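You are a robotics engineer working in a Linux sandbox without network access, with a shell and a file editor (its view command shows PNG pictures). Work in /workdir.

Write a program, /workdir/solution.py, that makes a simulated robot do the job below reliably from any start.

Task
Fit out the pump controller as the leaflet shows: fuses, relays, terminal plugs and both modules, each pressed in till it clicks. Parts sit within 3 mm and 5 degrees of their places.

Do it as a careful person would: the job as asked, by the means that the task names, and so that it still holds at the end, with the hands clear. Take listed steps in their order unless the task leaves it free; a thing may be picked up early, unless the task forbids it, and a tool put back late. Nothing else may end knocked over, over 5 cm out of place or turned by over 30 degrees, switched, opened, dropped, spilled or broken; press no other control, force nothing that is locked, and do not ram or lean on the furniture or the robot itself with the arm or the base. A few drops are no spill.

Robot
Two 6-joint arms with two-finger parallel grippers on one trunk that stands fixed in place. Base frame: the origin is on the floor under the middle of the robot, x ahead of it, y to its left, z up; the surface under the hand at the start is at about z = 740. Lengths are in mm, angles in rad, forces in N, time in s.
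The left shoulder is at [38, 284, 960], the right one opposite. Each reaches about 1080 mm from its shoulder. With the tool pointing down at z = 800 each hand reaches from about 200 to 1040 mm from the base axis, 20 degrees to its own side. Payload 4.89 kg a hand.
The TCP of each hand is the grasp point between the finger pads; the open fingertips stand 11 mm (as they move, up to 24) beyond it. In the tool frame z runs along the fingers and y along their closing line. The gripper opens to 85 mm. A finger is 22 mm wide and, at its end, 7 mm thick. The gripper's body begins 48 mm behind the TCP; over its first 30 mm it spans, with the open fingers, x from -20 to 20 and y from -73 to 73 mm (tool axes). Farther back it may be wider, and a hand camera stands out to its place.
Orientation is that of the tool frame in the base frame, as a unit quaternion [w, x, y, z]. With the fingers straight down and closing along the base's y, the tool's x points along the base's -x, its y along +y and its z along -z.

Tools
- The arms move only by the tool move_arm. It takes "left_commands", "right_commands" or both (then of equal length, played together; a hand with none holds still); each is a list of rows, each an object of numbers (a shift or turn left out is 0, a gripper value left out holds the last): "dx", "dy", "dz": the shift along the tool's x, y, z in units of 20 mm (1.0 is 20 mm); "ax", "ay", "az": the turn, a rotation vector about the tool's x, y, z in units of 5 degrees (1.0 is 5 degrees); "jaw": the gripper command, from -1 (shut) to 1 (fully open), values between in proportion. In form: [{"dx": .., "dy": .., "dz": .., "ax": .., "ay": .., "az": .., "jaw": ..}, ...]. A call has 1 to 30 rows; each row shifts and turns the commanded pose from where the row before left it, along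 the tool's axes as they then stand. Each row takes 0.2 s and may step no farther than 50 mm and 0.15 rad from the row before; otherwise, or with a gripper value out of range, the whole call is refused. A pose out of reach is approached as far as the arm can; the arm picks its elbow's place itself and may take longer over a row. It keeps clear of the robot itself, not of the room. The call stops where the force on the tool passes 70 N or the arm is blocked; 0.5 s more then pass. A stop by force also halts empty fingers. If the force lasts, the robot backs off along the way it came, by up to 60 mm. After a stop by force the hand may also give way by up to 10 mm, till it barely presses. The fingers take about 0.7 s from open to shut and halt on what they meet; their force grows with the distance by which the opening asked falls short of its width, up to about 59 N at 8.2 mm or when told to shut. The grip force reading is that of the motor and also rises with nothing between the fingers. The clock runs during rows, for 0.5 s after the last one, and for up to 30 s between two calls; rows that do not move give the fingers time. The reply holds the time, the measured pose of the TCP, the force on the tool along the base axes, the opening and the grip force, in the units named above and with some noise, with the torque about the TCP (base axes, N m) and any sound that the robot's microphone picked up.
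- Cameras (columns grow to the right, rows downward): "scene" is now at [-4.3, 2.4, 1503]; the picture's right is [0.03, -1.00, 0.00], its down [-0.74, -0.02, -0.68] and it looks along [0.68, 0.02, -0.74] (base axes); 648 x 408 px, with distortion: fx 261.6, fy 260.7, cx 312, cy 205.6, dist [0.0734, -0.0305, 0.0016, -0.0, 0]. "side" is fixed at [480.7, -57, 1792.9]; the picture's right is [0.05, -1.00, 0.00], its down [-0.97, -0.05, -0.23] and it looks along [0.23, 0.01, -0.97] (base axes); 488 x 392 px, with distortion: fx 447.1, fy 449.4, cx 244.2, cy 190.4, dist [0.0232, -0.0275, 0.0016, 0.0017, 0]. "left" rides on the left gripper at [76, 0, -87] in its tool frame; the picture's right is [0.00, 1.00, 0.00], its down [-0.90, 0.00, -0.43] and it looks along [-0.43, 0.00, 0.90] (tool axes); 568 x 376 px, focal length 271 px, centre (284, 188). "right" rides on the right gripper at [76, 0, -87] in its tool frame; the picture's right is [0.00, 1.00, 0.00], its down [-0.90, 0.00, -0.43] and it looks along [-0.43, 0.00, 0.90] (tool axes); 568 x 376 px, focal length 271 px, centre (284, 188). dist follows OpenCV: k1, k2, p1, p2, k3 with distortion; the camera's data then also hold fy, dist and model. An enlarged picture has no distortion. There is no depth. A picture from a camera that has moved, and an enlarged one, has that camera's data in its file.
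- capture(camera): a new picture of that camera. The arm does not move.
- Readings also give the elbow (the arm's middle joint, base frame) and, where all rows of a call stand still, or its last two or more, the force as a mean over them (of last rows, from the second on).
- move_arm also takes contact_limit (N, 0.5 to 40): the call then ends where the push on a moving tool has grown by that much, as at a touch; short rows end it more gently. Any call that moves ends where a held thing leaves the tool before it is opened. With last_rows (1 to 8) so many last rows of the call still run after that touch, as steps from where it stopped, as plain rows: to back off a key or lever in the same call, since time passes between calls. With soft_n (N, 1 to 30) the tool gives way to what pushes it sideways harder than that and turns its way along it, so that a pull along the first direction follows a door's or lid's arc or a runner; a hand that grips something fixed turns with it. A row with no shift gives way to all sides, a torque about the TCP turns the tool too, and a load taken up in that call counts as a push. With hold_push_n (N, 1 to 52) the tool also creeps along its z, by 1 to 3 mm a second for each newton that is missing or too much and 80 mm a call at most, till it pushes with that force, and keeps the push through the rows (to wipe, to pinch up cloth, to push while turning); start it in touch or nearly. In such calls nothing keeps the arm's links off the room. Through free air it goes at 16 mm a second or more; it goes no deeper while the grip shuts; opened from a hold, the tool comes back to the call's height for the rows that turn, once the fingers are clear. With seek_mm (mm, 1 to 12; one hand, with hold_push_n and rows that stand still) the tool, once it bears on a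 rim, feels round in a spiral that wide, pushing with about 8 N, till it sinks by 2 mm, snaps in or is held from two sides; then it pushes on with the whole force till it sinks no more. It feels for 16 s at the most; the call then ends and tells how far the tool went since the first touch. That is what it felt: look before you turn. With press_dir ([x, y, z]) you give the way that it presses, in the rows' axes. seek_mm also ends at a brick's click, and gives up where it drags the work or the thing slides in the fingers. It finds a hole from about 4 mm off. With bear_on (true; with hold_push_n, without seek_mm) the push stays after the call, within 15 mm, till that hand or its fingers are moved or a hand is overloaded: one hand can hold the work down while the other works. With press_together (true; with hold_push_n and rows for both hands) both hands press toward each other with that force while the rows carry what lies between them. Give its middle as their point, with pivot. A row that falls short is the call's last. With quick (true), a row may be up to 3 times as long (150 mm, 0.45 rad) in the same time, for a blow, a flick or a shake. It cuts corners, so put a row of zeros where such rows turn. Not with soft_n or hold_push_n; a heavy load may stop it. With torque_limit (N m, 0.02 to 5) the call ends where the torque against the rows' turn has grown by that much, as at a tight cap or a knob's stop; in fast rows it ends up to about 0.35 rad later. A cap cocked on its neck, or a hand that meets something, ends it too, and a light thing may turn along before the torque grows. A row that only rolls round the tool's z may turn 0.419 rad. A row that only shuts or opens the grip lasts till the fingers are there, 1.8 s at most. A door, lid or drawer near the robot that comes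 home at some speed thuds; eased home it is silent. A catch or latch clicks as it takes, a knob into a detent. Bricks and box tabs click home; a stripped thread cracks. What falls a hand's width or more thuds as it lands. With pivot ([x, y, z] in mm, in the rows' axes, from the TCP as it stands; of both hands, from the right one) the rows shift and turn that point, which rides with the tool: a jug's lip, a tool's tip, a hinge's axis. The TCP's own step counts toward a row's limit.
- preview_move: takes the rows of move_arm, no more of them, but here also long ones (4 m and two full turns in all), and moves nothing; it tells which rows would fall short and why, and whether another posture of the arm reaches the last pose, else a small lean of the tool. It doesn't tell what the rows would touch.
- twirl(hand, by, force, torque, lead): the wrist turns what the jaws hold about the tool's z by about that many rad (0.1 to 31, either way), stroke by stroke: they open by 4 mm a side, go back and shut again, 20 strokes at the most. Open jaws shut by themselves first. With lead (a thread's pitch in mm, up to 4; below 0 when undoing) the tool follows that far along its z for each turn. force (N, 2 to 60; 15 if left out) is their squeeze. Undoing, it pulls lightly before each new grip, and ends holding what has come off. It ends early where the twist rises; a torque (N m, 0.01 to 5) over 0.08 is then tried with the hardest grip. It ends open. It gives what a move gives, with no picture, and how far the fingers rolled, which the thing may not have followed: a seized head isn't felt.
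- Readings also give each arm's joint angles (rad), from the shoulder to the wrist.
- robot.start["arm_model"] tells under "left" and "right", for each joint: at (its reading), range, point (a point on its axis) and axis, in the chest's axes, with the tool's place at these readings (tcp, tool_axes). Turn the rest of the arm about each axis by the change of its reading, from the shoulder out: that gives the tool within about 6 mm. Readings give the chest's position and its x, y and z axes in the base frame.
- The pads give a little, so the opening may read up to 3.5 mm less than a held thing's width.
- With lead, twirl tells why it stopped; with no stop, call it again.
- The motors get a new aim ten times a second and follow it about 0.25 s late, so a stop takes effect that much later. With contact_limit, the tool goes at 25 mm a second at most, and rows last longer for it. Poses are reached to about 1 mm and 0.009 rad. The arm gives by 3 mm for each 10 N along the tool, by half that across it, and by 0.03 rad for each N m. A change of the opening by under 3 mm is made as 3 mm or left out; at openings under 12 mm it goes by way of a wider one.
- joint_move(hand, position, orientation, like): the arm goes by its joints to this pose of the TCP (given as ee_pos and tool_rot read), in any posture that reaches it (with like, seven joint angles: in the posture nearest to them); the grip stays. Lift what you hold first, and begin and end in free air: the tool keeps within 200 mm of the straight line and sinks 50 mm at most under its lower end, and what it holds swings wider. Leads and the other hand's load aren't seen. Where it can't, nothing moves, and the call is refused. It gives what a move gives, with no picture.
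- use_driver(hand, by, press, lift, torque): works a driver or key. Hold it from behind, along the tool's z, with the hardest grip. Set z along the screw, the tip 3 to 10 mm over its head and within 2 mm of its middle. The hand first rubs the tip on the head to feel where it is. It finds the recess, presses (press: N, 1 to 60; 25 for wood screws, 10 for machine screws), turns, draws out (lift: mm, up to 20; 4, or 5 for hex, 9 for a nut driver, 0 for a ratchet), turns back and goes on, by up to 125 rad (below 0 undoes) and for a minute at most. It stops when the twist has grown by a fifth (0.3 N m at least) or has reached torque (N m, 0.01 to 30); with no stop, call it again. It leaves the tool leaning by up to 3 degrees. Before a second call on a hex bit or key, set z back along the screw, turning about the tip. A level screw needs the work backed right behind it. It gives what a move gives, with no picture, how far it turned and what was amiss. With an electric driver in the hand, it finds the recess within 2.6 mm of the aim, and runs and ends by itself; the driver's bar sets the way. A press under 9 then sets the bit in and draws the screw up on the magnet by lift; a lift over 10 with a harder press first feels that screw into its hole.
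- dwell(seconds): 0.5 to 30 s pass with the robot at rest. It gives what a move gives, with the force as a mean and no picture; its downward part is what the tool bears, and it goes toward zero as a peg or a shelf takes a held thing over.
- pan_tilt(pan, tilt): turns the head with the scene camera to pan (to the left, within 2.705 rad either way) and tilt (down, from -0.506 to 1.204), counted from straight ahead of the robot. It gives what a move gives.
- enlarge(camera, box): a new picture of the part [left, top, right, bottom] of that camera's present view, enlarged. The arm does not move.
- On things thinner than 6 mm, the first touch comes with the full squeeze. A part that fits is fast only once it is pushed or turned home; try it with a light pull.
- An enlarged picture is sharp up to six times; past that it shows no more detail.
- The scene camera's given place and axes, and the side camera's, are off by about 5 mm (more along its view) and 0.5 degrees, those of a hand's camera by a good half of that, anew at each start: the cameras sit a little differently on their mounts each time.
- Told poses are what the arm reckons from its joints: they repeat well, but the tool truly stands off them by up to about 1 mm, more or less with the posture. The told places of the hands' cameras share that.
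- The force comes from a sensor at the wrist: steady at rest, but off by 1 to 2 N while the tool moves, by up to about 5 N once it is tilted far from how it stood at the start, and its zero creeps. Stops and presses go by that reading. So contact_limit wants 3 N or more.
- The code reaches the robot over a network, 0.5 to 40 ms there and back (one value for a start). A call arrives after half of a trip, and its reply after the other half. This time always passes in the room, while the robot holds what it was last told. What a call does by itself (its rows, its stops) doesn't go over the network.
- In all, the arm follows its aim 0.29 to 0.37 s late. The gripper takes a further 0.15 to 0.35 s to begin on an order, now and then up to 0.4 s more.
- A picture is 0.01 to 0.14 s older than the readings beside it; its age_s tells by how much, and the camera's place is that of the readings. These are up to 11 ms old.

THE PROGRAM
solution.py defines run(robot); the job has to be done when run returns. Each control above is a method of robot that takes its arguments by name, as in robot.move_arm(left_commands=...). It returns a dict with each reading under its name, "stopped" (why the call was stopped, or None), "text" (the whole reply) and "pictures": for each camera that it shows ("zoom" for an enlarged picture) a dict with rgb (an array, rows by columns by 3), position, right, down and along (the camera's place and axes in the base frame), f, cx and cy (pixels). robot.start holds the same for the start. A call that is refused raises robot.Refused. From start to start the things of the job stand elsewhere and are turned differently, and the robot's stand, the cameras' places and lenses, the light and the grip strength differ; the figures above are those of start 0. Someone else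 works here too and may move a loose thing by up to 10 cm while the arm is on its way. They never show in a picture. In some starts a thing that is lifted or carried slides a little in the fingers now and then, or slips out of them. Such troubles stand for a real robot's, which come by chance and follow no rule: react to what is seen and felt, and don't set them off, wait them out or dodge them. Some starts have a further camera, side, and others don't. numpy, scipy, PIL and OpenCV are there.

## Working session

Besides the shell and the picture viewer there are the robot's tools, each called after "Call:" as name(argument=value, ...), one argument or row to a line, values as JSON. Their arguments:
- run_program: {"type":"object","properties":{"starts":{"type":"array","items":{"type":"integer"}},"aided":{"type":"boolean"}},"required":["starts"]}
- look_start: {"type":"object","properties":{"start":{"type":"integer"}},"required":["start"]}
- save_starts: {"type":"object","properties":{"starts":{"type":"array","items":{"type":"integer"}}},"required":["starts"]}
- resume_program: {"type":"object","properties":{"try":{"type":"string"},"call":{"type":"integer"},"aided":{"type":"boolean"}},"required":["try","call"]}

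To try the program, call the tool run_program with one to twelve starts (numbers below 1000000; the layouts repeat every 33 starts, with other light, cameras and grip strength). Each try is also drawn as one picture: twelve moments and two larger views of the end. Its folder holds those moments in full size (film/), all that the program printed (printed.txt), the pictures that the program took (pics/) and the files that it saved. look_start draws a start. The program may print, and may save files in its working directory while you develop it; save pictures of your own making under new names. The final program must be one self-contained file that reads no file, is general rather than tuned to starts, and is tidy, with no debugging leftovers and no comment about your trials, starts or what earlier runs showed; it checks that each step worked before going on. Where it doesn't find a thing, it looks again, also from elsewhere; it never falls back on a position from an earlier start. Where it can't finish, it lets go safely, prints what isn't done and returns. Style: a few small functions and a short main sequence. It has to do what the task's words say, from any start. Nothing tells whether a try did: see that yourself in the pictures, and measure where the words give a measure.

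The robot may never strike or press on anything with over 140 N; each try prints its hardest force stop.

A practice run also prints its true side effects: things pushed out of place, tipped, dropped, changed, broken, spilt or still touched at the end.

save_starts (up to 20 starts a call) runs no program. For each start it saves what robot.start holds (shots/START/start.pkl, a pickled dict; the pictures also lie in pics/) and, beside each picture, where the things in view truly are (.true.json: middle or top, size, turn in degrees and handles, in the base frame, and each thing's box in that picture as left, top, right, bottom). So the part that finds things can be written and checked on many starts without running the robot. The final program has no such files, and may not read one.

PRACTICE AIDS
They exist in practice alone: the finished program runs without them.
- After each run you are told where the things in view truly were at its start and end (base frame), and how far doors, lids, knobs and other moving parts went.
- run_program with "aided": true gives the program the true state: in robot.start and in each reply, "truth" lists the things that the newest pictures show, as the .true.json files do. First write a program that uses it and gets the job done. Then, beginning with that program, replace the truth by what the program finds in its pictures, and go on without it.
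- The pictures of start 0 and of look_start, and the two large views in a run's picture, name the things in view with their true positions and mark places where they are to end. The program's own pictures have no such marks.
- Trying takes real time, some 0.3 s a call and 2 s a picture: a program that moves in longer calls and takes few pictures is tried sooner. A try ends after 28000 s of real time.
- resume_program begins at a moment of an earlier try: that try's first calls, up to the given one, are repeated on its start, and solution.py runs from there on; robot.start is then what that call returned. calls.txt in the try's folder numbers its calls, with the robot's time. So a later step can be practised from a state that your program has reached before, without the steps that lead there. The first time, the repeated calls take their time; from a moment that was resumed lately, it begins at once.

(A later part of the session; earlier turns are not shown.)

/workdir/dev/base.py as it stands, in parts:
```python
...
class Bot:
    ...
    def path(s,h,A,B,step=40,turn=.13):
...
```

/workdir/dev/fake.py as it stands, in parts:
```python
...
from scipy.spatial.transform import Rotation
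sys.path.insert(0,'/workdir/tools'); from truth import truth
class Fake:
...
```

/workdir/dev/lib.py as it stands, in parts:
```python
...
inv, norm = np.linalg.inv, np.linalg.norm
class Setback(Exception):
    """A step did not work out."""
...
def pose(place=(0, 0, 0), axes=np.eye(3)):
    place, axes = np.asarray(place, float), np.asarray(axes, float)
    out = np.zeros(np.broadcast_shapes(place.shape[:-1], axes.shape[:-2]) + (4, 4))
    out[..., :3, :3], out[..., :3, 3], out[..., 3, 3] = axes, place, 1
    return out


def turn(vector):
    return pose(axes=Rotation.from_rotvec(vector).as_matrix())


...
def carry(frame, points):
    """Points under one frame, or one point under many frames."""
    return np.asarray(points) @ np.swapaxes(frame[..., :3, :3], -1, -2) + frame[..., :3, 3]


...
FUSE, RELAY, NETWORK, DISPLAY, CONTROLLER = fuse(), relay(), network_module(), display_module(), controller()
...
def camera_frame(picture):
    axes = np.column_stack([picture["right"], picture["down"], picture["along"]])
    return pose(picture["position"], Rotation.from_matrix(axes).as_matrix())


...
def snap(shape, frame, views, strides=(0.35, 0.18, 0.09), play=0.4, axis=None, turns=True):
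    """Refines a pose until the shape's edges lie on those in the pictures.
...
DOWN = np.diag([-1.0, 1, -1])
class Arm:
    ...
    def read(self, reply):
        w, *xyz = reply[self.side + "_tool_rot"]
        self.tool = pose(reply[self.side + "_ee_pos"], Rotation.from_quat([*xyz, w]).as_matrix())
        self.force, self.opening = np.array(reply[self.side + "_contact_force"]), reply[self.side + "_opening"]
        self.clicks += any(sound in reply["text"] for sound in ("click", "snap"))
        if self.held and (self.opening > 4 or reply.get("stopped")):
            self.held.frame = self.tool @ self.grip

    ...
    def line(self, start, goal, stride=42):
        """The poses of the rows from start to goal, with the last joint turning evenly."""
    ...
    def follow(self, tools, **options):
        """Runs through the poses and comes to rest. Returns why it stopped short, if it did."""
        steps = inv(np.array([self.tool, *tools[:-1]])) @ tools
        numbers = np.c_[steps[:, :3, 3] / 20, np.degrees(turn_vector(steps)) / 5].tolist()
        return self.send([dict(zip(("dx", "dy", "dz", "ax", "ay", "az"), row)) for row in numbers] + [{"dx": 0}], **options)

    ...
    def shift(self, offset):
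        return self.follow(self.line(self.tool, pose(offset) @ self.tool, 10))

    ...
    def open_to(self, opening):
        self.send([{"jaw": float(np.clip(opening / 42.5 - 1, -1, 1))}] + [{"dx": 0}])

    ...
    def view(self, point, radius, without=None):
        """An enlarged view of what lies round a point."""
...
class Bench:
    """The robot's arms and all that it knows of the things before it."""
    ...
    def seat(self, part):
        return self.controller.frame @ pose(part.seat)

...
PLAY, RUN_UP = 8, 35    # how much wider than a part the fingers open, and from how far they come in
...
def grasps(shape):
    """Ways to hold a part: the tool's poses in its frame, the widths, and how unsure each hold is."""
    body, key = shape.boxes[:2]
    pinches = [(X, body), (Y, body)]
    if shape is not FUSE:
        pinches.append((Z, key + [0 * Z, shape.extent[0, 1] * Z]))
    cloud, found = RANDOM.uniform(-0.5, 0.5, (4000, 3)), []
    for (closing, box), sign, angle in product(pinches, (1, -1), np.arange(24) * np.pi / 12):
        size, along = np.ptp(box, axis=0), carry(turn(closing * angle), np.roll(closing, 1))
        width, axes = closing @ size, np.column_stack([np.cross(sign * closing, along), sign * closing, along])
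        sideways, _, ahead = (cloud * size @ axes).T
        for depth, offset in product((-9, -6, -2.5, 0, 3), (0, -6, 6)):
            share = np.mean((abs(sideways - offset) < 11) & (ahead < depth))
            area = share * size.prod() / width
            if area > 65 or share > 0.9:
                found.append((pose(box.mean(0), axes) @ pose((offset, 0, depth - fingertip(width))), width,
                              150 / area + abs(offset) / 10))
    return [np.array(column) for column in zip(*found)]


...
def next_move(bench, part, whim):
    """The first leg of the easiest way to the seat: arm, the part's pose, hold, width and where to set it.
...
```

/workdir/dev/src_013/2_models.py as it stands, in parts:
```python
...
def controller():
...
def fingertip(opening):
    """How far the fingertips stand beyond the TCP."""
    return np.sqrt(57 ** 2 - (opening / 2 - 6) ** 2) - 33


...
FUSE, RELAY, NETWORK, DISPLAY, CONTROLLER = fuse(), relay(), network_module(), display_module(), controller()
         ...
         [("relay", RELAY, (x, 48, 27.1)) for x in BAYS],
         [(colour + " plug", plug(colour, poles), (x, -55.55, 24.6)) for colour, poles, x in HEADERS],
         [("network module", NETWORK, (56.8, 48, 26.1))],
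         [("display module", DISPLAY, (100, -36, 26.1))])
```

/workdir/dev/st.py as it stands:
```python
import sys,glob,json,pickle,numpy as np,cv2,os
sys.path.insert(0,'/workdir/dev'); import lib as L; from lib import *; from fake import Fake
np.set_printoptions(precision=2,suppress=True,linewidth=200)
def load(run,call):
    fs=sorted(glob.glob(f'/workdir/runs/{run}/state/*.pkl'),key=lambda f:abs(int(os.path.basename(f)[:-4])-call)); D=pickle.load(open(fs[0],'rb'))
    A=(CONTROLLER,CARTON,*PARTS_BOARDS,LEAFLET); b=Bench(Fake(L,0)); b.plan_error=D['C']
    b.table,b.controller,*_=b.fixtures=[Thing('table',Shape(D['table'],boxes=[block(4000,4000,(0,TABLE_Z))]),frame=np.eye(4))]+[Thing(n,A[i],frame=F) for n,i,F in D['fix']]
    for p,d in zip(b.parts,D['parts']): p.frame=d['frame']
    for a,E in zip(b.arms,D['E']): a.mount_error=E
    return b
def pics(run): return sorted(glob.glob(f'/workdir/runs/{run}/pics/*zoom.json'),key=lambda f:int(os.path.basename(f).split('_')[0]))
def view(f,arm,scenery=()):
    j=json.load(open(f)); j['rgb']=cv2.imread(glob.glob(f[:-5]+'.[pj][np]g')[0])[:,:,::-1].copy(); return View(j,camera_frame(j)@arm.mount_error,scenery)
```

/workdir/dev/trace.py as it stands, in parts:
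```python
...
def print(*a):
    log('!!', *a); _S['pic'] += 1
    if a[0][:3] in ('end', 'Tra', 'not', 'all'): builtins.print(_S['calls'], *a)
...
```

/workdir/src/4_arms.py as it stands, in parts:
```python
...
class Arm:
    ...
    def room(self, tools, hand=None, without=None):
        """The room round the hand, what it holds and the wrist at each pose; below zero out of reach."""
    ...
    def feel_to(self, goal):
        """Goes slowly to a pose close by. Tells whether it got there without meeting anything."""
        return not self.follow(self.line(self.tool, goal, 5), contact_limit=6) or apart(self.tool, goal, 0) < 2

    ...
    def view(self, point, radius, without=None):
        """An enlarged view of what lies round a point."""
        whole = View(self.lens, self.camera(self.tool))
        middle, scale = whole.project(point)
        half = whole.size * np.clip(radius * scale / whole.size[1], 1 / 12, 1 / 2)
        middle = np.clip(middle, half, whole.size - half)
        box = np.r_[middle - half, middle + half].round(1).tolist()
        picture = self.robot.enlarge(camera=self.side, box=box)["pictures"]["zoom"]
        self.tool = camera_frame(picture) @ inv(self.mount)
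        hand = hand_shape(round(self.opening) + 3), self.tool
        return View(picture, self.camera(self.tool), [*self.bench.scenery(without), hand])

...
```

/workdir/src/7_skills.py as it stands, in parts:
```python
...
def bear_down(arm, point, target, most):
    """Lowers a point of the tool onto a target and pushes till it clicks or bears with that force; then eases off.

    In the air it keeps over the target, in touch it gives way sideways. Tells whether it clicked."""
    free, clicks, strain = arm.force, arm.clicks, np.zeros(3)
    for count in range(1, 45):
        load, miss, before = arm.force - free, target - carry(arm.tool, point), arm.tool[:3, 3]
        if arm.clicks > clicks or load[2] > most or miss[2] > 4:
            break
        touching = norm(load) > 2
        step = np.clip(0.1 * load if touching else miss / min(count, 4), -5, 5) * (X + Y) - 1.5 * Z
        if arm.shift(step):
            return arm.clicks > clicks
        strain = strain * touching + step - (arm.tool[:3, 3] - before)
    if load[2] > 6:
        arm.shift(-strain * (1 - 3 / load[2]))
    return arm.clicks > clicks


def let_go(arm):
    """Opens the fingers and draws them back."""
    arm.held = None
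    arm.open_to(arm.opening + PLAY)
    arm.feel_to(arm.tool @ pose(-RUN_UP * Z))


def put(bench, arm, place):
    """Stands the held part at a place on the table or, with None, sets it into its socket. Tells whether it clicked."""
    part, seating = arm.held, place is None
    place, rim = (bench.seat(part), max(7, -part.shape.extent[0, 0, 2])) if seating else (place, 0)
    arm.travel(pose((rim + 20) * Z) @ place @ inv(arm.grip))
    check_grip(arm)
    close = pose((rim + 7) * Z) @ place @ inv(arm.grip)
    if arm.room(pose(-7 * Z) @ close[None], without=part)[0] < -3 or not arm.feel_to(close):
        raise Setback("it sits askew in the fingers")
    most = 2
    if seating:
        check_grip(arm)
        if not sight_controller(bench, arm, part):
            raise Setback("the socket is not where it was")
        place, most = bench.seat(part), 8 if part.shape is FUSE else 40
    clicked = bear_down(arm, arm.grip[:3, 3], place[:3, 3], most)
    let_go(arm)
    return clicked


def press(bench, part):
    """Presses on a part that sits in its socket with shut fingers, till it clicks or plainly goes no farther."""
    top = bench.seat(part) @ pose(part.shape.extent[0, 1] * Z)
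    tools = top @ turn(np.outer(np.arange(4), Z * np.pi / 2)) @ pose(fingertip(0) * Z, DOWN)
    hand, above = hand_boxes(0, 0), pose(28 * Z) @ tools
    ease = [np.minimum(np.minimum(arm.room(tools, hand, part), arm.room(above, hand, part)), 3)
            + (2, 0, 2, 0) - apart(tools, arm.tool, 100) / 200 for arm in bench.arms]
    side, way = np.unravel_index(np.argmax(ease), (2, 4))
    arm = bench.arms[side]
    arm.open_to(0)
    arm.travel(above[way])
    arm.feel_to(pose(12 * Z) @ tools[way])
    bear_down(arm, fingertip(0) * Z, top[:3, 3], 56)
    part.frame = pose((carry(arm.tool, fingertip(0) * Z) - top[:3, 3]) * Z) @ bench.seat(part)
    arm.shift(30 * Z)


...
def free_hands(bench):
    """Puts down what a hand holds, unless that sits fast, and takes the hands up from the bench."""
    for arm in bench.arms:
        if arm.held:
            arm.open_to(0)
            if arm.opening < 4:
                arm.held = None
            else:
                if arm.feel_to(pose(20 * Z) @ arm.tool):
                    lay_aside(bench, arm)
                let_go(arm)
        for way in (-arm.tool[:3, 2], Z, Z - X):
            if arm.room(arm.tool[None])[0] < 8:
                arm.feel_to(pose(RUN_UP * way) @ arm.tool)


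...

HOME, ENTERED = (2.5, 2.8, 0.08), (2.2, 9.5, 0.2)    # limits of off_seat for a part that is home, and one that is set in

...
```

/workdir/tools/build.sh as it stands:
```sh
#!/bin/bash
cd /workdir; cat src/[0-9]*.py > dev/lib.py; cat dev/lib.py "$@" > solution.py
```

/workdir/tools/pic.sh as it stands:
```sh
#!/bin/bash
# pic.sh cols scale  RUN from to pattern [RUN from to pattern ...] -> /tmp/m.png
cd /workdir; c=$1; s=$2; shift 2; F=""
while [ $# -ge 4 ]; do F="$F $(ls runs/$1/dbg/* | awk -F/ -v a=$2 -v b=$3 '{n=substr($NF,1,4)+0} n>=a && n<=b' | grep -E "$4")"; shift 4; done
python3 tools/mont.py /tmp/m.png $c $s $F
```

Call:
run_program(
  starts=[30],
  aided=true,
)

```text
start 30: the program ran to its end; ended at 28 s after 28 calls; force stops 0; side effects: none; picture: runs/021_start30/film.png
truly, at the start (base frame, mm): pump controller middle [695.0, -58.0, 762.0], turned -13.0 degrees; pump relay middle [931.0, 225.0, 751.0], turned 114.0 degrees; pump fuse middle [776.0, 134.0, 745.0], turned 153.0 degrees; pump relay middle [652.0, 300.0, 751.0], turned 108.0 degrees; pump fuse middle [883.0, 222.0, 755.0], turned 69.0 degrees; pump relay middle [756.0, 398.0, 751.0], turned 1.0 degrees; pump fuse middle [669.0, 183.0, 745.0], turned -2.0 degrees; terminal plug middle [866.0, -318.0, 758.0], turned -78.0 degrees; terminal plug middle [868.0, -389.0, 748.0], turned -129.0 degrees; terminal plug middle [936.0, -164.0, 748.0], turned 87.0 degrees; network module middle [854.0, -257.0, 761.0], turned 95.0 degrees; display module middle [675.0, -378.0, 759.0], turned -175.0 degrees; parts board middle [796.0, -293.0, 751.0], turned -81.0 degrees; parts board middle [800.0, 285.0, 751.0], turned -90.0 degrees; stock carton middle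 [780.0, 530.0, 770.0], turned -87.0 degrees; stock carton middle [780.0, -530.0, 770.0], turned -92.0 degrees
truly, at the end (base frame, mm): pump controller middle [695.0, -58.0, 762.0], turned -13.0 degrees; pump relay middle [931.0, 225.0, 751.0], turned 114.0 degrees; pump fuse middle [776.0, 134.0, 745.0], turned 153.0 degrees; pump relay middle [652.0, 300.0, 751.0], turned 108.0 degrees; pump fuse middle [883.0, 222.0, 755.0], turned 69.0 degrees; pump relay middle [756.0, 398.0, 751.0], turned 1.0 degrees; pump fuse middle [669.0, 183.0, 745.0], turned -2.0 degrees; terminal plug middle [866.0, -318.0, 758.0], turned -78.0 degrees; terminal plug middle [868.0, -389.0, 748.0], turned -129.0 degrees; terminal plug middle [936.0, -164.0, 748.0], turned 87.0 degrees; network module middle [854.0, -257.0, 761.0], turned 95.0 degrees; display module middle [675.0, -378.0, 759.0], turned -175.0 degrees; parts board middle [796.0, -293.0, 751.0], turned -81.0 degrees; parts board middle [800.0, 285.0, 751.0], turned -90.0 degrees; stock carton middle [780.0, -530.0, 770.0], turned -92.0 degrees; stock carton middle [950.0, -520.0, 770.0], turned -85.0 degrees
.0, -58.0, 762.0], 'size': [320.0, 170.0, 45.0], 'yaw': -13.0, 'tilt': 0, 'foot_top_z': [740.0, 785.0]}, {'name': 'pump relay', 'centre': [931.0, 225.0, 751.0], 'size': [28.0, 22.0, 44.0], 'yaw': 114.0, 'tilt': 90, 'foot_top_z': [740.0, 762.0]}, {'name': 'pump fuse', 'centre': [776.0, 134.0, 745.0], 'size': [38.0, 10.0, 10.0], 'yaw': 153.0, 'tilt': 0, 'foot_top_z': [740.0, 750.0]}, {'name': 'pump relay', 'centre': [652.0, 300.0, 751.0], 'size': [28.0, 22.0, 44.0], 'yaw': 108.0, 'tilt': 90, 'foot_top_z': [740.0, 762.0]}, {'name': 'pump fuse', 'centre': [883.0, 222.0, 755.0], 'size': [38.0, 10.0, 10.0], 'yaw': 69.0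, 'tilt': 11, 'foot_top_z': [749.0, 761.0]}, {'name': 'pump relay', 'centre': [756.0, 398.0, 751.0], 'size': [28.0, 22.0, 44.0], 'yaw': 1.0, 'tilt': 90, 'foot_top_z': [740.0, 762.0]}, {'name': 'pump fuse', 'centre': [669.0, 183.0, 745.0], 'size': [38.0, 10.0, 10.0], 'yaw': -2.0, 'tilt': 0, 'foot_top_z': [740.0, 750.0]}, {'name': 'terminal plug', 'centre': [866.0, -318.0, 758.0], 'size': [23.0, 16.0, 25.0], 'yaw': -78.0, 'tilt': 90, 'foot_top_z': [750.0, 766.0]}, {'name': 'terminal plug', 'centre': [868.0, -389.0, 748.0], 'size': [30.0, 16.0, 25.0], 'yaw': -129.0, 'tilt': 90, 'foot_top_z': [740.0, 756.0]}, {'name': 'terminal plug', 'centre': [936.0, -164.0, 748.0], 'size': [38.0, 16.0, 25.0], 'yaw': 87.0, 'tilt': 90, 'foot_top_z': [740.0, 756.0]}, {'name': 'network module', 'centre': [854.0, -257.0, 761.0], 'size': [46.0, 18.0, 44.0], 'yaw': 95.0, 'tilt': 94, 'foot_top_z': [750.0, 771.0]}, {'name': 'display module', 'centre': [675.0, -378.0, 759.0], 'size': [56.0, 38.0, 24.0], 'yaw': -175.0, 'tilt': 90, 'foot_top_z': [740.0, 778.0]}, {'name': 'parts board', 'centre': [796.0, -293.0, 751.0], 'size': [170.0, 190.0, 22.0], 'yaw': -81.0, 'tilt': 0, 'foot_top_z': [740.0, 762.0]}, {'name': 'parts board', 'centre': [800.0, 285.0, 751.0], 'size': [170.0, 190.0, 22.0], 'yaw': -90.0, 'tilt': 0, 'foot_top_z': [740.0, 762.0]}, {'name': 'stock carton', 'centre': [780.0, -530.0, 770.0], 'size': [160.0, 120.0, 60.0], 'yaw': -92.0, 'tilt': 0, 'foot_top_z': [740.0, 800.0]}, {'name': 'stock carton', 'centre': [950.0, -520.0, 770.0], 'size': [160.0, 120.0, 60.0], 'yaw': -85.0, 'tilt': 0, 'foot_top_z': [740.0, 800.0]}]} {'position': array([573.4,  99.4, 987.1]), 'right': array([-0.,  1.,  0.]), 'down': array([0.9 , 0.  , 0.43]), 'along': array([ 0.43,  0.  , -0.9 ]), 'f': 1453.6, 'cx': 1003.8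, 'cy': 472.7, 'age_s': 0.033}
[649.5, 99.7, 899.3] [0.0, -0.003, 1.0, 0.001]
```

```bash
cd /workdir; cut -c1-420 runs/021_start30/printed.txt | head -9; cat runs/021_start30/pics/00[1-3]_zoom.json | tr -d ' \n' | cut -c1-500
```

```text
[ 75.7   -0.2  -87.4  -19.97 -20.04  88.4 ]
(0, 0, 0) [ 0.29  0.    0.19 -0.01 -0.01  0.01] [0.2 0.5 0.  0.  0.  0. ] [ 0.    0.05  0.2  -0.02 -0.   -0.01]
(0, 0.8, 0) [ 0.65 -0.25 -0.31  0.03 -0.07 -0.02] [ 0.07 -0.1  -0.07  0.   -0.15 -0.  ] [ 0.64 -0.16 -0.32  0.03  0.07 -0.01]
(0, -0.8, 0) [-0.37 -0.26  0.63  0.07  0.05 -0.02] [ 0.   -0.1   0.14 -0.    0.11  0.  ] [-0.32 -0.29  0.67  0.06 -0.03  0.02]
(0.8, 0, 0) [ 0.25  0.71  0.07 -0.04 -0.06  0.  ] [ 0.   -0.14  0.14  0.   -0.04  0.11] [ 0.16  0.76  0.   -0.   -0.01 -0.13]
(-0.8, 0, 0) [ 0.12 -0.33  0.41  0.02  0.07  0.05] [ 0.    0.    0.14 -0.   -0.    0.  ] [ 0.05 -0.41  0.3  -0.01  0.1   0.04]
(0, 0, 1.5) [ 0.76 -0.11 -0.02  0.08  0.06  0.02] [0.   0.   0.   0.08 0.08 0.08] [ 0.79 -0.21 -0.09  0.02  0.    0.  ]
(0, 0, 0) [ 0.39  0.28 -0.41  0.05 -0.01  0.02] [ 0.    0.    0.   -0.    0.   -0.11] [ 0.39  0.18 -0.41  0.05 -0.01  0.06]
{'stopped': None, 'text': '5.37 times; it has an f, cx and cy of its own', '5.37 times; it has an f, cx and cy of its own': '', 'truth': [{'name': 'pump controller', 'centre': [695.0, -58.0, 762.0], 'size': [320.0, 170.0, 45.0], 'yaw': -13.0, 'tilt': 0, 'foot_top_z': [740.0, 785.0]}, {'name': 'pump relay', 'centre': [931.0, 225.0, 751.0], 'size': [28.0, 22.0, 44.0], 'yaw': 114.0, 'tilt': 90, 'foot_top_z': [740.0, 762
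{"position":[574.2,99.0,986.8],"right":[0.0007,1.0,-0.0004],"down":[0.9025,-0.0004,0.4308],"along":[0.4308,-0.0008,-0.9025],"f":1453.6,"cx":1003.8,"cy":472.7,"age_s":0.037}
```

```bash
cd /workdir; cat > /tmp/x.py <<'EOF'
def run(robot):
    np.set_printoptions(precision=2, suppress=True, linewidth=220)
    b=Bench(robot); arm=b.arms[0]
    arm.mount_error=pose((-0.8,0.8,-0.3))@turn(np.radians([-0.2,0.1,0]))
    C=pose((696.4,-57.9,740))@turn(Z*np.radians(-12.5)); P=np.array((-65,-4,27.))
    goal=C@pose(P+50*Z,DOWN); arm.open_to(60)
    arm.follow(arm.line(arm.tool,goal))
    f=open('out.txt','w')
    def meas(tag):
        A=arm.tool; v=arm.view(carry(C,P),90); B=arm.tool
        F,s,_=snap(CONTROLLER,C,[v],(0.8,0.4,0.2,0.12,0.12),0.01)
        T=C@inv(F)@B; q=(0,0,50)
        print(tag,'%.2f'%s,'tcp-goal',carry(A,q)-carry(goal,q),'cam-tcp',carry(B,q)-carry(A,q),'true-tcp',carry(T,q)-carry(A,q),'true-cam',carry(T,q)-carry(B,q),file=f,flush=True)
    meas('  first')
    for d in (25,4):
      for n,w in zip('x X y Y z Z'.split(),(X,-X,Y,-Y,Z,-Z)):
        arm.shift(w*min(d,10) if n=='Z' else w*d); arm.follow(arm.line(arm.tool,goal,10)); meas('%s %2d'%(n,d))
    for i in range(3):
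        arm.read(robot.dwell(seconds=5)); meas('wait')
EOF
tools/build.sh /tmp/x.py
```

```text
(no output)
```

Call:
run_program(
  starts=[30],
  aided=true,
)

```text
start 30: the program ran to its end; ended at 51 s after 45 calls; force stops 0; side effects: none; picture: runs/022_start30/film.png
truly, at the start (base frame, mm): pump controller middle [695.0, -58.0, 762.0], turned -13.0 degrees; pump relay middle [931.0, 225.0, 751.0], turned 114.0 degrees; pump fuse middle [776.0, 134.0, 745.0], turned 153.0 degrees; pump relay middle [652.0, 300.0, 751.0], turned 108.0 degrees; pump fuse middle [883.0, 222.0, 755.0], turned 69.0 degrees; pump relay middle [756.0, 398.0, 751.0], turned 1.0 degrees; pump fuse middle [669.0, 183.0, 745.0], turned -2.0 degrees; terminal plug middle [866.0, -318.0, 758.0], turned -78.0 degrees; terminal plug middle [868.0, -389.0, 748.0], turned -129.0 degrees; terminal plug middle [936.0, -164.0, 748.0], turned 87.0 degrees; network module middle [854.0, -257.0, 761.0], turned 95.0 degrees; display module middle [675.0, -378.0, 759.0], turned -175.0 degrees; parts board middle [796.0, -293.0, 751.0], turned -81.0 degrees; parts board middle [800.0, 285.0, 751.0], turned -90.0 degrees; stock carton middle [780.0, 530.0, 770.0], turned -87.0 degrees; stock carton middle [780.0, -530.0, 770.0], turned -92.0 degrees
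truly, at the end (base frame, mm): pump controller middle [695.0, -58.0, 762.0], turned -13.0 degrees; pump relay middle [931.0, 225.0, 751.0], turned 114.0 degrees; pump fuse middle [776.0, 134.0, 745.0], turned 153.0 degrees; pump relay middle [652.0, 300.0, 751.0], turned 108.0 degrees; pump fuse middle [883.0, 222.0, 755.0], turned 69.0 degrees; pump relay middle [756.0, 398.0, 751.0], turned 1.0 degrees; pump fuse middle [669.0, 183.0, 745.0], turned -2.0 degrees; terminal plug middle [866.0, -318.0, 758.0], turned -78.0 degrees; terminal plug middle [868.0, -389.0, 748.0], turned -129.0 degrees; terminal plug middle [936.0, -164.0, 748.0], turned 87.0 degrees; network module middle [854.0, -257.0, 761.0], turned 95.0 degrees; display module middle [675.0, -378.0, 759.0], turned -175.0 degrees; parts board middle [796.0, -293.0, 751.0], turned -81.0 degrees; stock carton middle [780.0, -530.0, 770.0], turned -92.0 degrees; parts board middle [800.0, 285.0, 751.0], turned -90.0 degrees; stock carton middle [950.0, -520.0, 770.0], turned -85.0 degrees
```

```bash
cd /workdir && cat runs/022_start30/out.txt
```

```text
  first 0.80 tcp-goal [-0.15  0.15 -0.2 ] cam-tcp [ 0.04 -0.04  0.46] true-tcp [ 0.96 -0.25 -0.1 ] true-cam [ 0.92 -0.21 -0.56]
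x 25 0.80 tcp-goal [-0.21 -0.16  0.1 ] cam-tcp [-0.08 -0.07  0.3 ] true-tcp [ 0.84 -0.1  -0.26] true-cam [ 0.92 -0.03 -0.56]
X 25 0.80 tcp-goal [-0.11 -0.16  0.2 ] cam-tcp [-0.05  0.04  0.36] true-tcp [ 0.85  0.03 -0.22] true-cam [ 0.9  -0.01 -0.58]
y 25 0.80 tcp-goal [-0.51  0.04  0.2 ] cam-tcp [-0.17  0.24  0.07] true-tcp [ 0.88  0.17 -0.31] true-cam [ 1.05 -0.08 -0.38]
Y 25 0.80 tcp-goal [-0.35 -0.46  0.4 ] cam-tcp [-0.2   0.09 -0.03] true-tcp [ 0.88 -0.04 -0.3 ] true-cam [ 1.08 -0.13 -0.27]
z 25 0.80 tcp-goal [-0.15  0.25  0.  ] cam-tcp [0.13 0.31 0.18] true-tcp [ 1.08  0.07 -0.26] true-cam [ 0.95 -0.24 -0.43]
Z 25 0.80 tcp-goal [0.2 0.1 0.2] cam-tcp [-0.15 -0.12  0.08] true-tcp [ 0.86 -0.15 -0.21] true-cam [ 1.01 -0.03 -0.29]
x  4 0.80 tcp-goal [-0.15  0.15  0.4 ] cam-tcp [-0.2   0.14  0.07] true-tcp [ 0.98  0.11 -0.38] true-cam [ 1.18 -0.03 -0.44]
X  4 0.80 tcp-goal [-0.6  -0.16 -0.6 ] cam-tcp [-0.24  0.18  0.04] true-tcp [ 0.86 -0.02 -0.16] true-cam [ 1.1 -0.2 -0.2]
y  4 0.80 tcp-goal [ 0.55  0.35 -0.5 ] cam-tcp [-0.31  0.09 -0.04] true-tcp [ 0.77  0.   -0.43] true-cam [ 1.08 -0.08 -0.39]
Y  4 0.80 tcp-goal [-0.41  0.14  0.3 ] cam-tcp [0.06 0.2  0.02] true-tcp [ 0.72  0.04 -0.36] true-cam [ 0.66 -0.15 -0.39]
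z  4 0.79 tcp-goal [-0.35  0.35  0.2 ] cam-tcp [-0.22  0.11  0.35] true-tcp [ 0.77  0.   -0.12] true-cam [ 0.98 -0.11 -0.47]
Z  4 0.80 tcp-goal [-0.41 -0.16 -1.1 ] cam-tcp [0.04 0.16 0.41] true-tcp [ 0.97  0.13 -0.24] true-cam [ 0.93 -0.03 -0.65]
wait 0.80 tcp-goal [-0.11 -0.27 -0.9 ] cam-tcp [-0.09  0.23  0.45] true-tcp [ 0.78  0.16 -0.22] true-cam [ 0.87 -0.07 -0.67]
wait 0.80 tcp-goal [-0.21 -0.27 -0.9 ] cam-tcp [0.02 0.23 0.45] true-tcp [ 0.88  0.14 -0.22] true-cam [ 0.86 -0.09 -0.67]
wait 0.80 tcp-goal [-0.11 -0.27 -0.9 ] cam-tcp [-0.08  0.23  0.45] true-tcp [ 0.78  0.16 -0.23] true-cam [ 0.86 -0.07 -0.68]
```

```bash
cd /workdir; cat > /tmp/e.py <<'EOF'
import sys; sys.path.insert(0,'/workdir/tools'); from sub import *
sub('/workdir/src/4_arms.py','''        self.tool = camera_frame(picture) @ inv(self.mount)
''','')
sub('/workdir/src/2_models.py','(x, -55.55, 24.6)','(x, -56.3, 24.6)','(100, -36, 26.1)','(100, -36, 26.9)')
p='/workdir/src/7_skills.py'
sub(p,'''    """Lowers a point of the tool onto a target and pushes till it clicks or bears with that force; then eases off.
''','''    """Lowers a point of the tool toward a target till it is there, clicks or bears with that force; then eases off.
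''','miss[2] > 4:','miss[2] > 0:','bear_down(arm, fingertip(0) * Z, top[:3, 3], 56)','bear_down(arm, fingertip(0) * Z, carry(top, -4 * Z), 56)',
'''    most = 2
''','''    height, most = -4, 2
''','''        place, most = bench.seat(part), 8 if part.shape is FUSE else 40
    clicked = bear_down(arm, arm.grip[:3, 3], place[:3, 3], most)
''','''        # The fingers are too wide for a fuse's clip, so a fuse is let go just over it.
        place, (height, most) = bench.seat(part), (10, 2) if part.shape is FUSE else (-4, 40)
    clicked = bear_down(arm, arm.grip[:3, 3], place[:3, 3] + height * Z, most)
''','(2.2, 9.5, 0.2)','(2.5, 9.5, 0.3)')
fun(p,'let_go','''
def let_go(arm):
    """Opens the fingers and draws them back. Fingertips that have caught on something come free when shut."""
    arm.held, wide = None, arm.opening + PLAY
    for _ in range(3):
        arm.open_to(wide)
        if arm.feel_to(arm.tool @ pose(-RUN_UP * Z)):
            return
        arm.open_to(0)
        arm.shift(6 * Z)
    arm.open_to(wide)
    raise Setback("the fingers are caught")
''')
sub(p,'''        for way in (-arm.tool[:3, 2], Z, Z - X):
            if arm.room(arm.tool[None])[0] < 8:
                arm.feel_to(pose(RUN_UP * way) @ arm.tool)
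''','''        if not any([arm.room(arm.tool[None])[0] > 8 or arm.feel_to(pose(RUN_UP * way) @ arm.tool)
                    for way in (-arm.tool[:3, 2], Z, Z - X)]):
            raise Setback("the fingers are caught")
''')
EOF
python3 /tmp/e.py; tools/build.sh dev/trace.py
cat > dev/tpcb.py <<'EOF'
from st import *
import time
rs=np.random.default_rng(int(sys.argv[2])); b=load(sys.argv[1],0); C=b.controller.frame
for p in b.parts[:2]: p.frame=b.seat(p)
part=b.parts[2]; bad=[]; n=0; t=time.time()
while n<int(sys.argv[3]):
    q=rs.uniform((-140,-65),(140,65)); a=rs.uniform(0,np.pi); part.frame=C@pose((*q,20.3))@turn(a*Z)
    if b.room(FUSE.boxes[:1],part.frame[None],[part])[0]<0: continue
    n+=1
    try: next_move(b,part,0)
    except Setback: bad.append(np.r_[q,np.degrees(a)].round())
print(len(bad),'of',n,'%.1fs each'%((time.time()-t)/n),*bad)
EOF
cd dev; (OMP_NUM_THREADS=1 python3 tpcb.py 018_start4 1 50 > /tmp/a.txt &  OMP_NUM_THREADS=1 python3 tpcb.py 018_start6 2 50 > /tmp/b.txt; wait); cat /tmp/a.txt /tmp/b.txt; cd ..; tools/pic.sh 3 1 018_start6 395 440 'find|glance'; tools/lg.sh 018_start6 395 440
```

```text
19 of 50 0.3s each [-123.   18.  153.] [-80.  18. 145.] [-133.   23.  165.] [ 24.  44. 131.] [ 97. -49. 132.] [-15. -17.  86.] [ 91. -57.  17.] [48. 25. 29.] [-65. -28. 148.] [88. -4. 49.] [-92.  15.   7.] [-95.  29.  71.] [-134.  -27.  141.] [82. 23. 76.] [-37. -32.  20.] [-72. -27. 172.] [121.  -7. 131.] [-19. -29.  62.] [-52.  29.   6.]
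11 of 50 0.3s each [-67. -26. 147.] [-92. -41. 109.] [-136.  -26.    2.] [17. 28. 35.] [-10. -34.  30.] [-104.   14.   26.] [-104.  -41.  141.] [  5.  15. 151.] [-7.  9.  1.] [ 26. -24.  40.] [110. -51. 106.]
398 find_part 1 0.13 [864.1 169.2 768] up [0.1 -1 -0.2]
399 find_part 1 0.40 [830.2 100.9 743.1] up [0.7 0.1 -0.7]
403 find_part 3 0.62 [806.5 97.9 760.3] up [0 -0.2 -1]
403 inspect 0.75 [-29.3 -17.2 -13.2 41.5 164.2 -4.4] off [34.3 6.8 27.6]
403 PLAN fuse left w 38 [806.5 97.9 760.3] 0 > 0 seat cpu 108
404 mv l {} [800.9 130.4 872.8] F [-0.1 -0.5 -0.6] op 45.6 
406 glance 0.81 [0 0.2 0] 0.80 [0 0.3 0.1 -1.6 2.7 -0.6] 
408 mv l {'contact_limit': 6} [801.1 100.5 789.8] F [-0.5 0.2 1.3] op 45.6 stopped in row 8 : TOUCH
408 !! fuse: the fingers met something
411 seat 0.40 [-1.5 2.2 0 0.5 0.1 -0.7] NOT SEEN
435 take_plan
437 near controller 0.84 [0.7 0.9 0 0 0 -0.1]
437 FIND fuse
440 find_part 1 0.72 [806.3 98 759.8] up [0 1 0]
```

View /tmp/m.png

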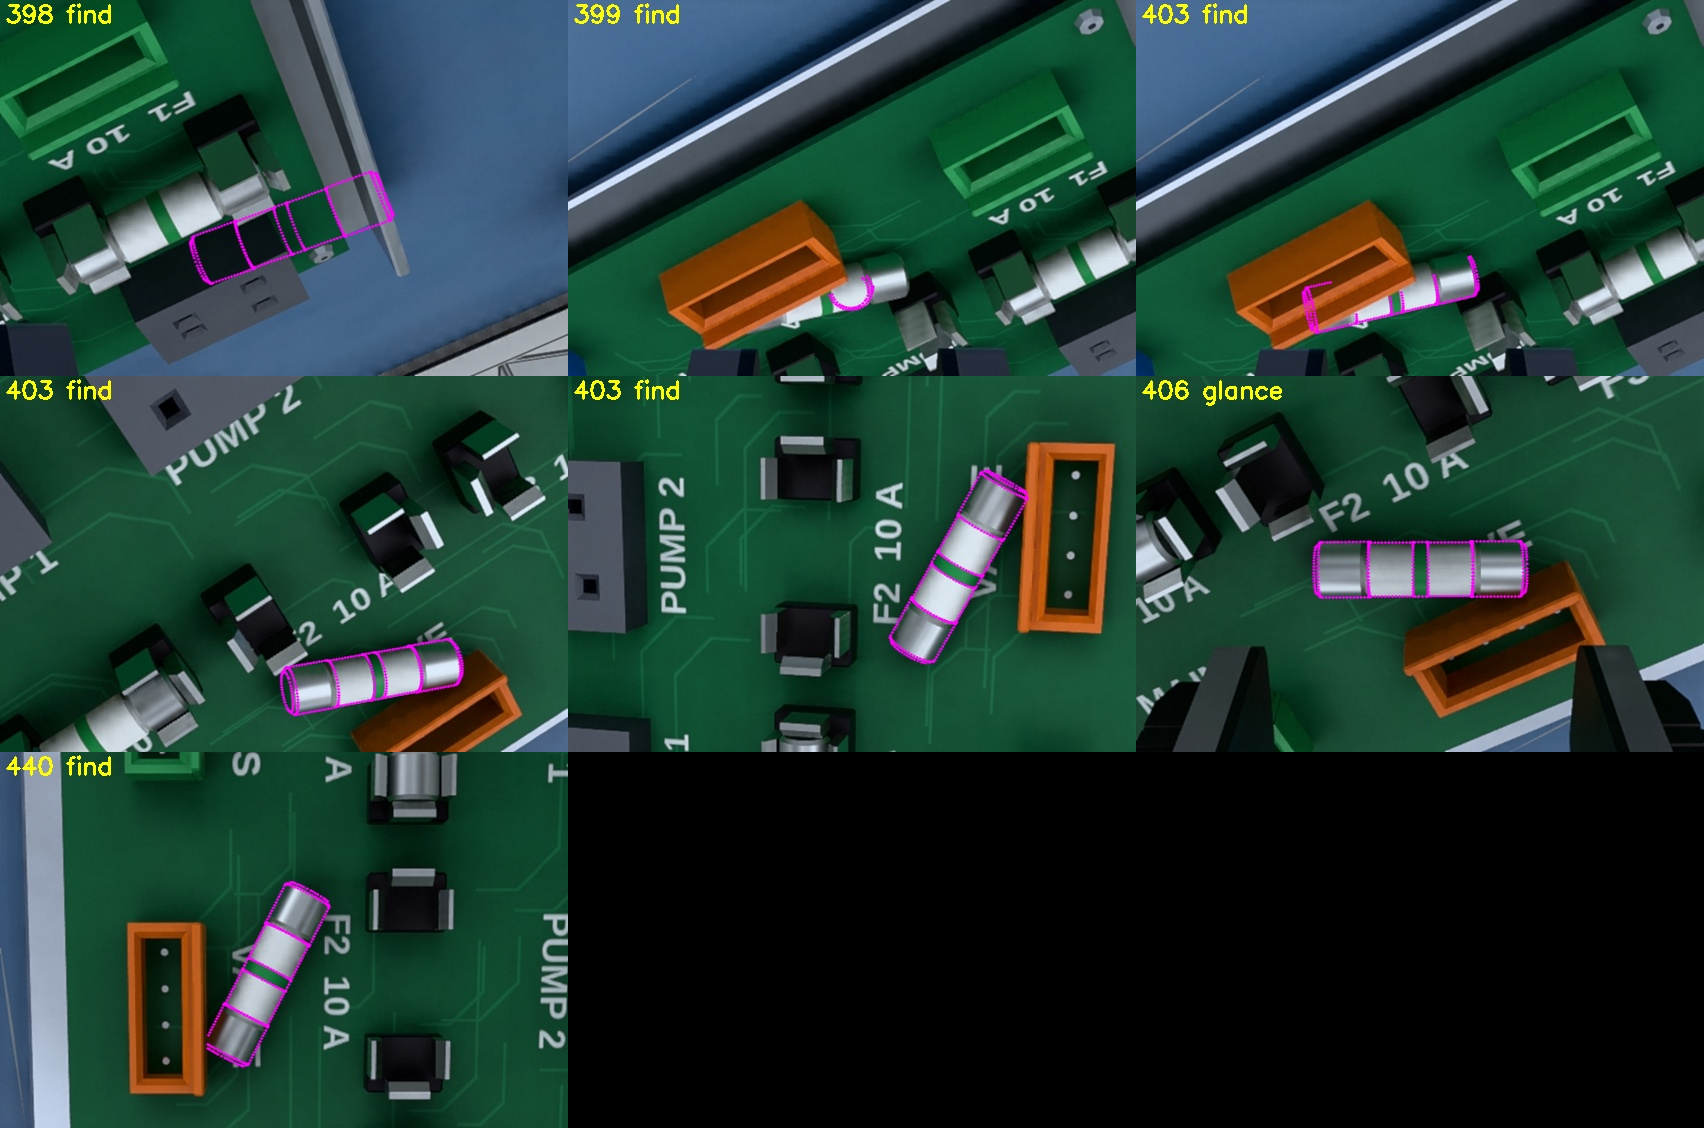

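```bash
cd /workdir && cat > dev/tpcb.py <<'EOF'
from st import *
import time
rs=np.random.default_rng(int(sys.argv[2])); b=load(sys.argv[1],0); C=b.controller.frame
if len(sys.argv)>4: L.PLAY=float(sys.argv[4])
for p in b.parts[:2]: p.frame=b.seat(p)
part=b.parts[2]; bad=[]; n=0; t=time.time()
ok=lambda F:b.room(FUSE.boxes[:1],F[None],[part])[0]>0
while n<int(sys.argv[3]):
    q=rs.uniform((-140,-65),(140,65)); a=rs.uniform(0,2*np.pi); F=C@pose((*q,20.3))@turn(a*Z)
    if not ok(F): continue
    for k in range(rs.integers(40)):
        if ok(F@pose(Y)): F=F@pose(Y)
    q=(inv(C)@F)[:2,3]
    if (abs(q)>(145,72)).any(): continue
    n+=1; part.frame=F
    try: next_move(b,part,0)
    except Setback: bad.append(np.r_[q,np.degrees(a)%180].round().astype(int))
print(len(bad),'of',n,'%.1fs each'%((time.time()-t)/n),*bad)
EOF
cd dev; t(){ (OMP_NUM_THREADS=1 python3 tpcb.py 018_start4 1 50 $1 > /tmp/a.txt &  OMP_NUM_THREADS=1 python3 tpcb.py 018_start6 2 50 $1 > /tmp/b.txt; wait); cat /tmp/a.txt /tmp/b.txt | cut -c1-$2; }; t 8 20; sed -i 's/(0, -6, 6))/(0, -6, 6, -12, 12, -18, 18))/; s/if area > 65 or/if area > 45 or/' lib.py; t 8 20; t 4 20; t 2 400
```

```text
24 of 50 0.4s each [
15 of 50 0.4s each [
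17 of 50 0.6s each [
11 of 50 0.6s each [
15 of 50 0.6s each [
10 of 50 0.5s each [
12 of 50 0.6s each [ 92  25 103] [-76 -23  26] [-48 -31  28] [ 81  27 150] [-117  -31   27] [-98  13  20] [-103  -21  160] [-78  11  11] [-12  12 113] [ -8 -21 168] [124   7  19] [-103   22   56]
7 of 50 0.5s each [-18 -16  18] [-100  -41  159] [ 59  33 170] [-96 -61  44] [-41 -23  20] [-64  12 168] [19 45 61]
```

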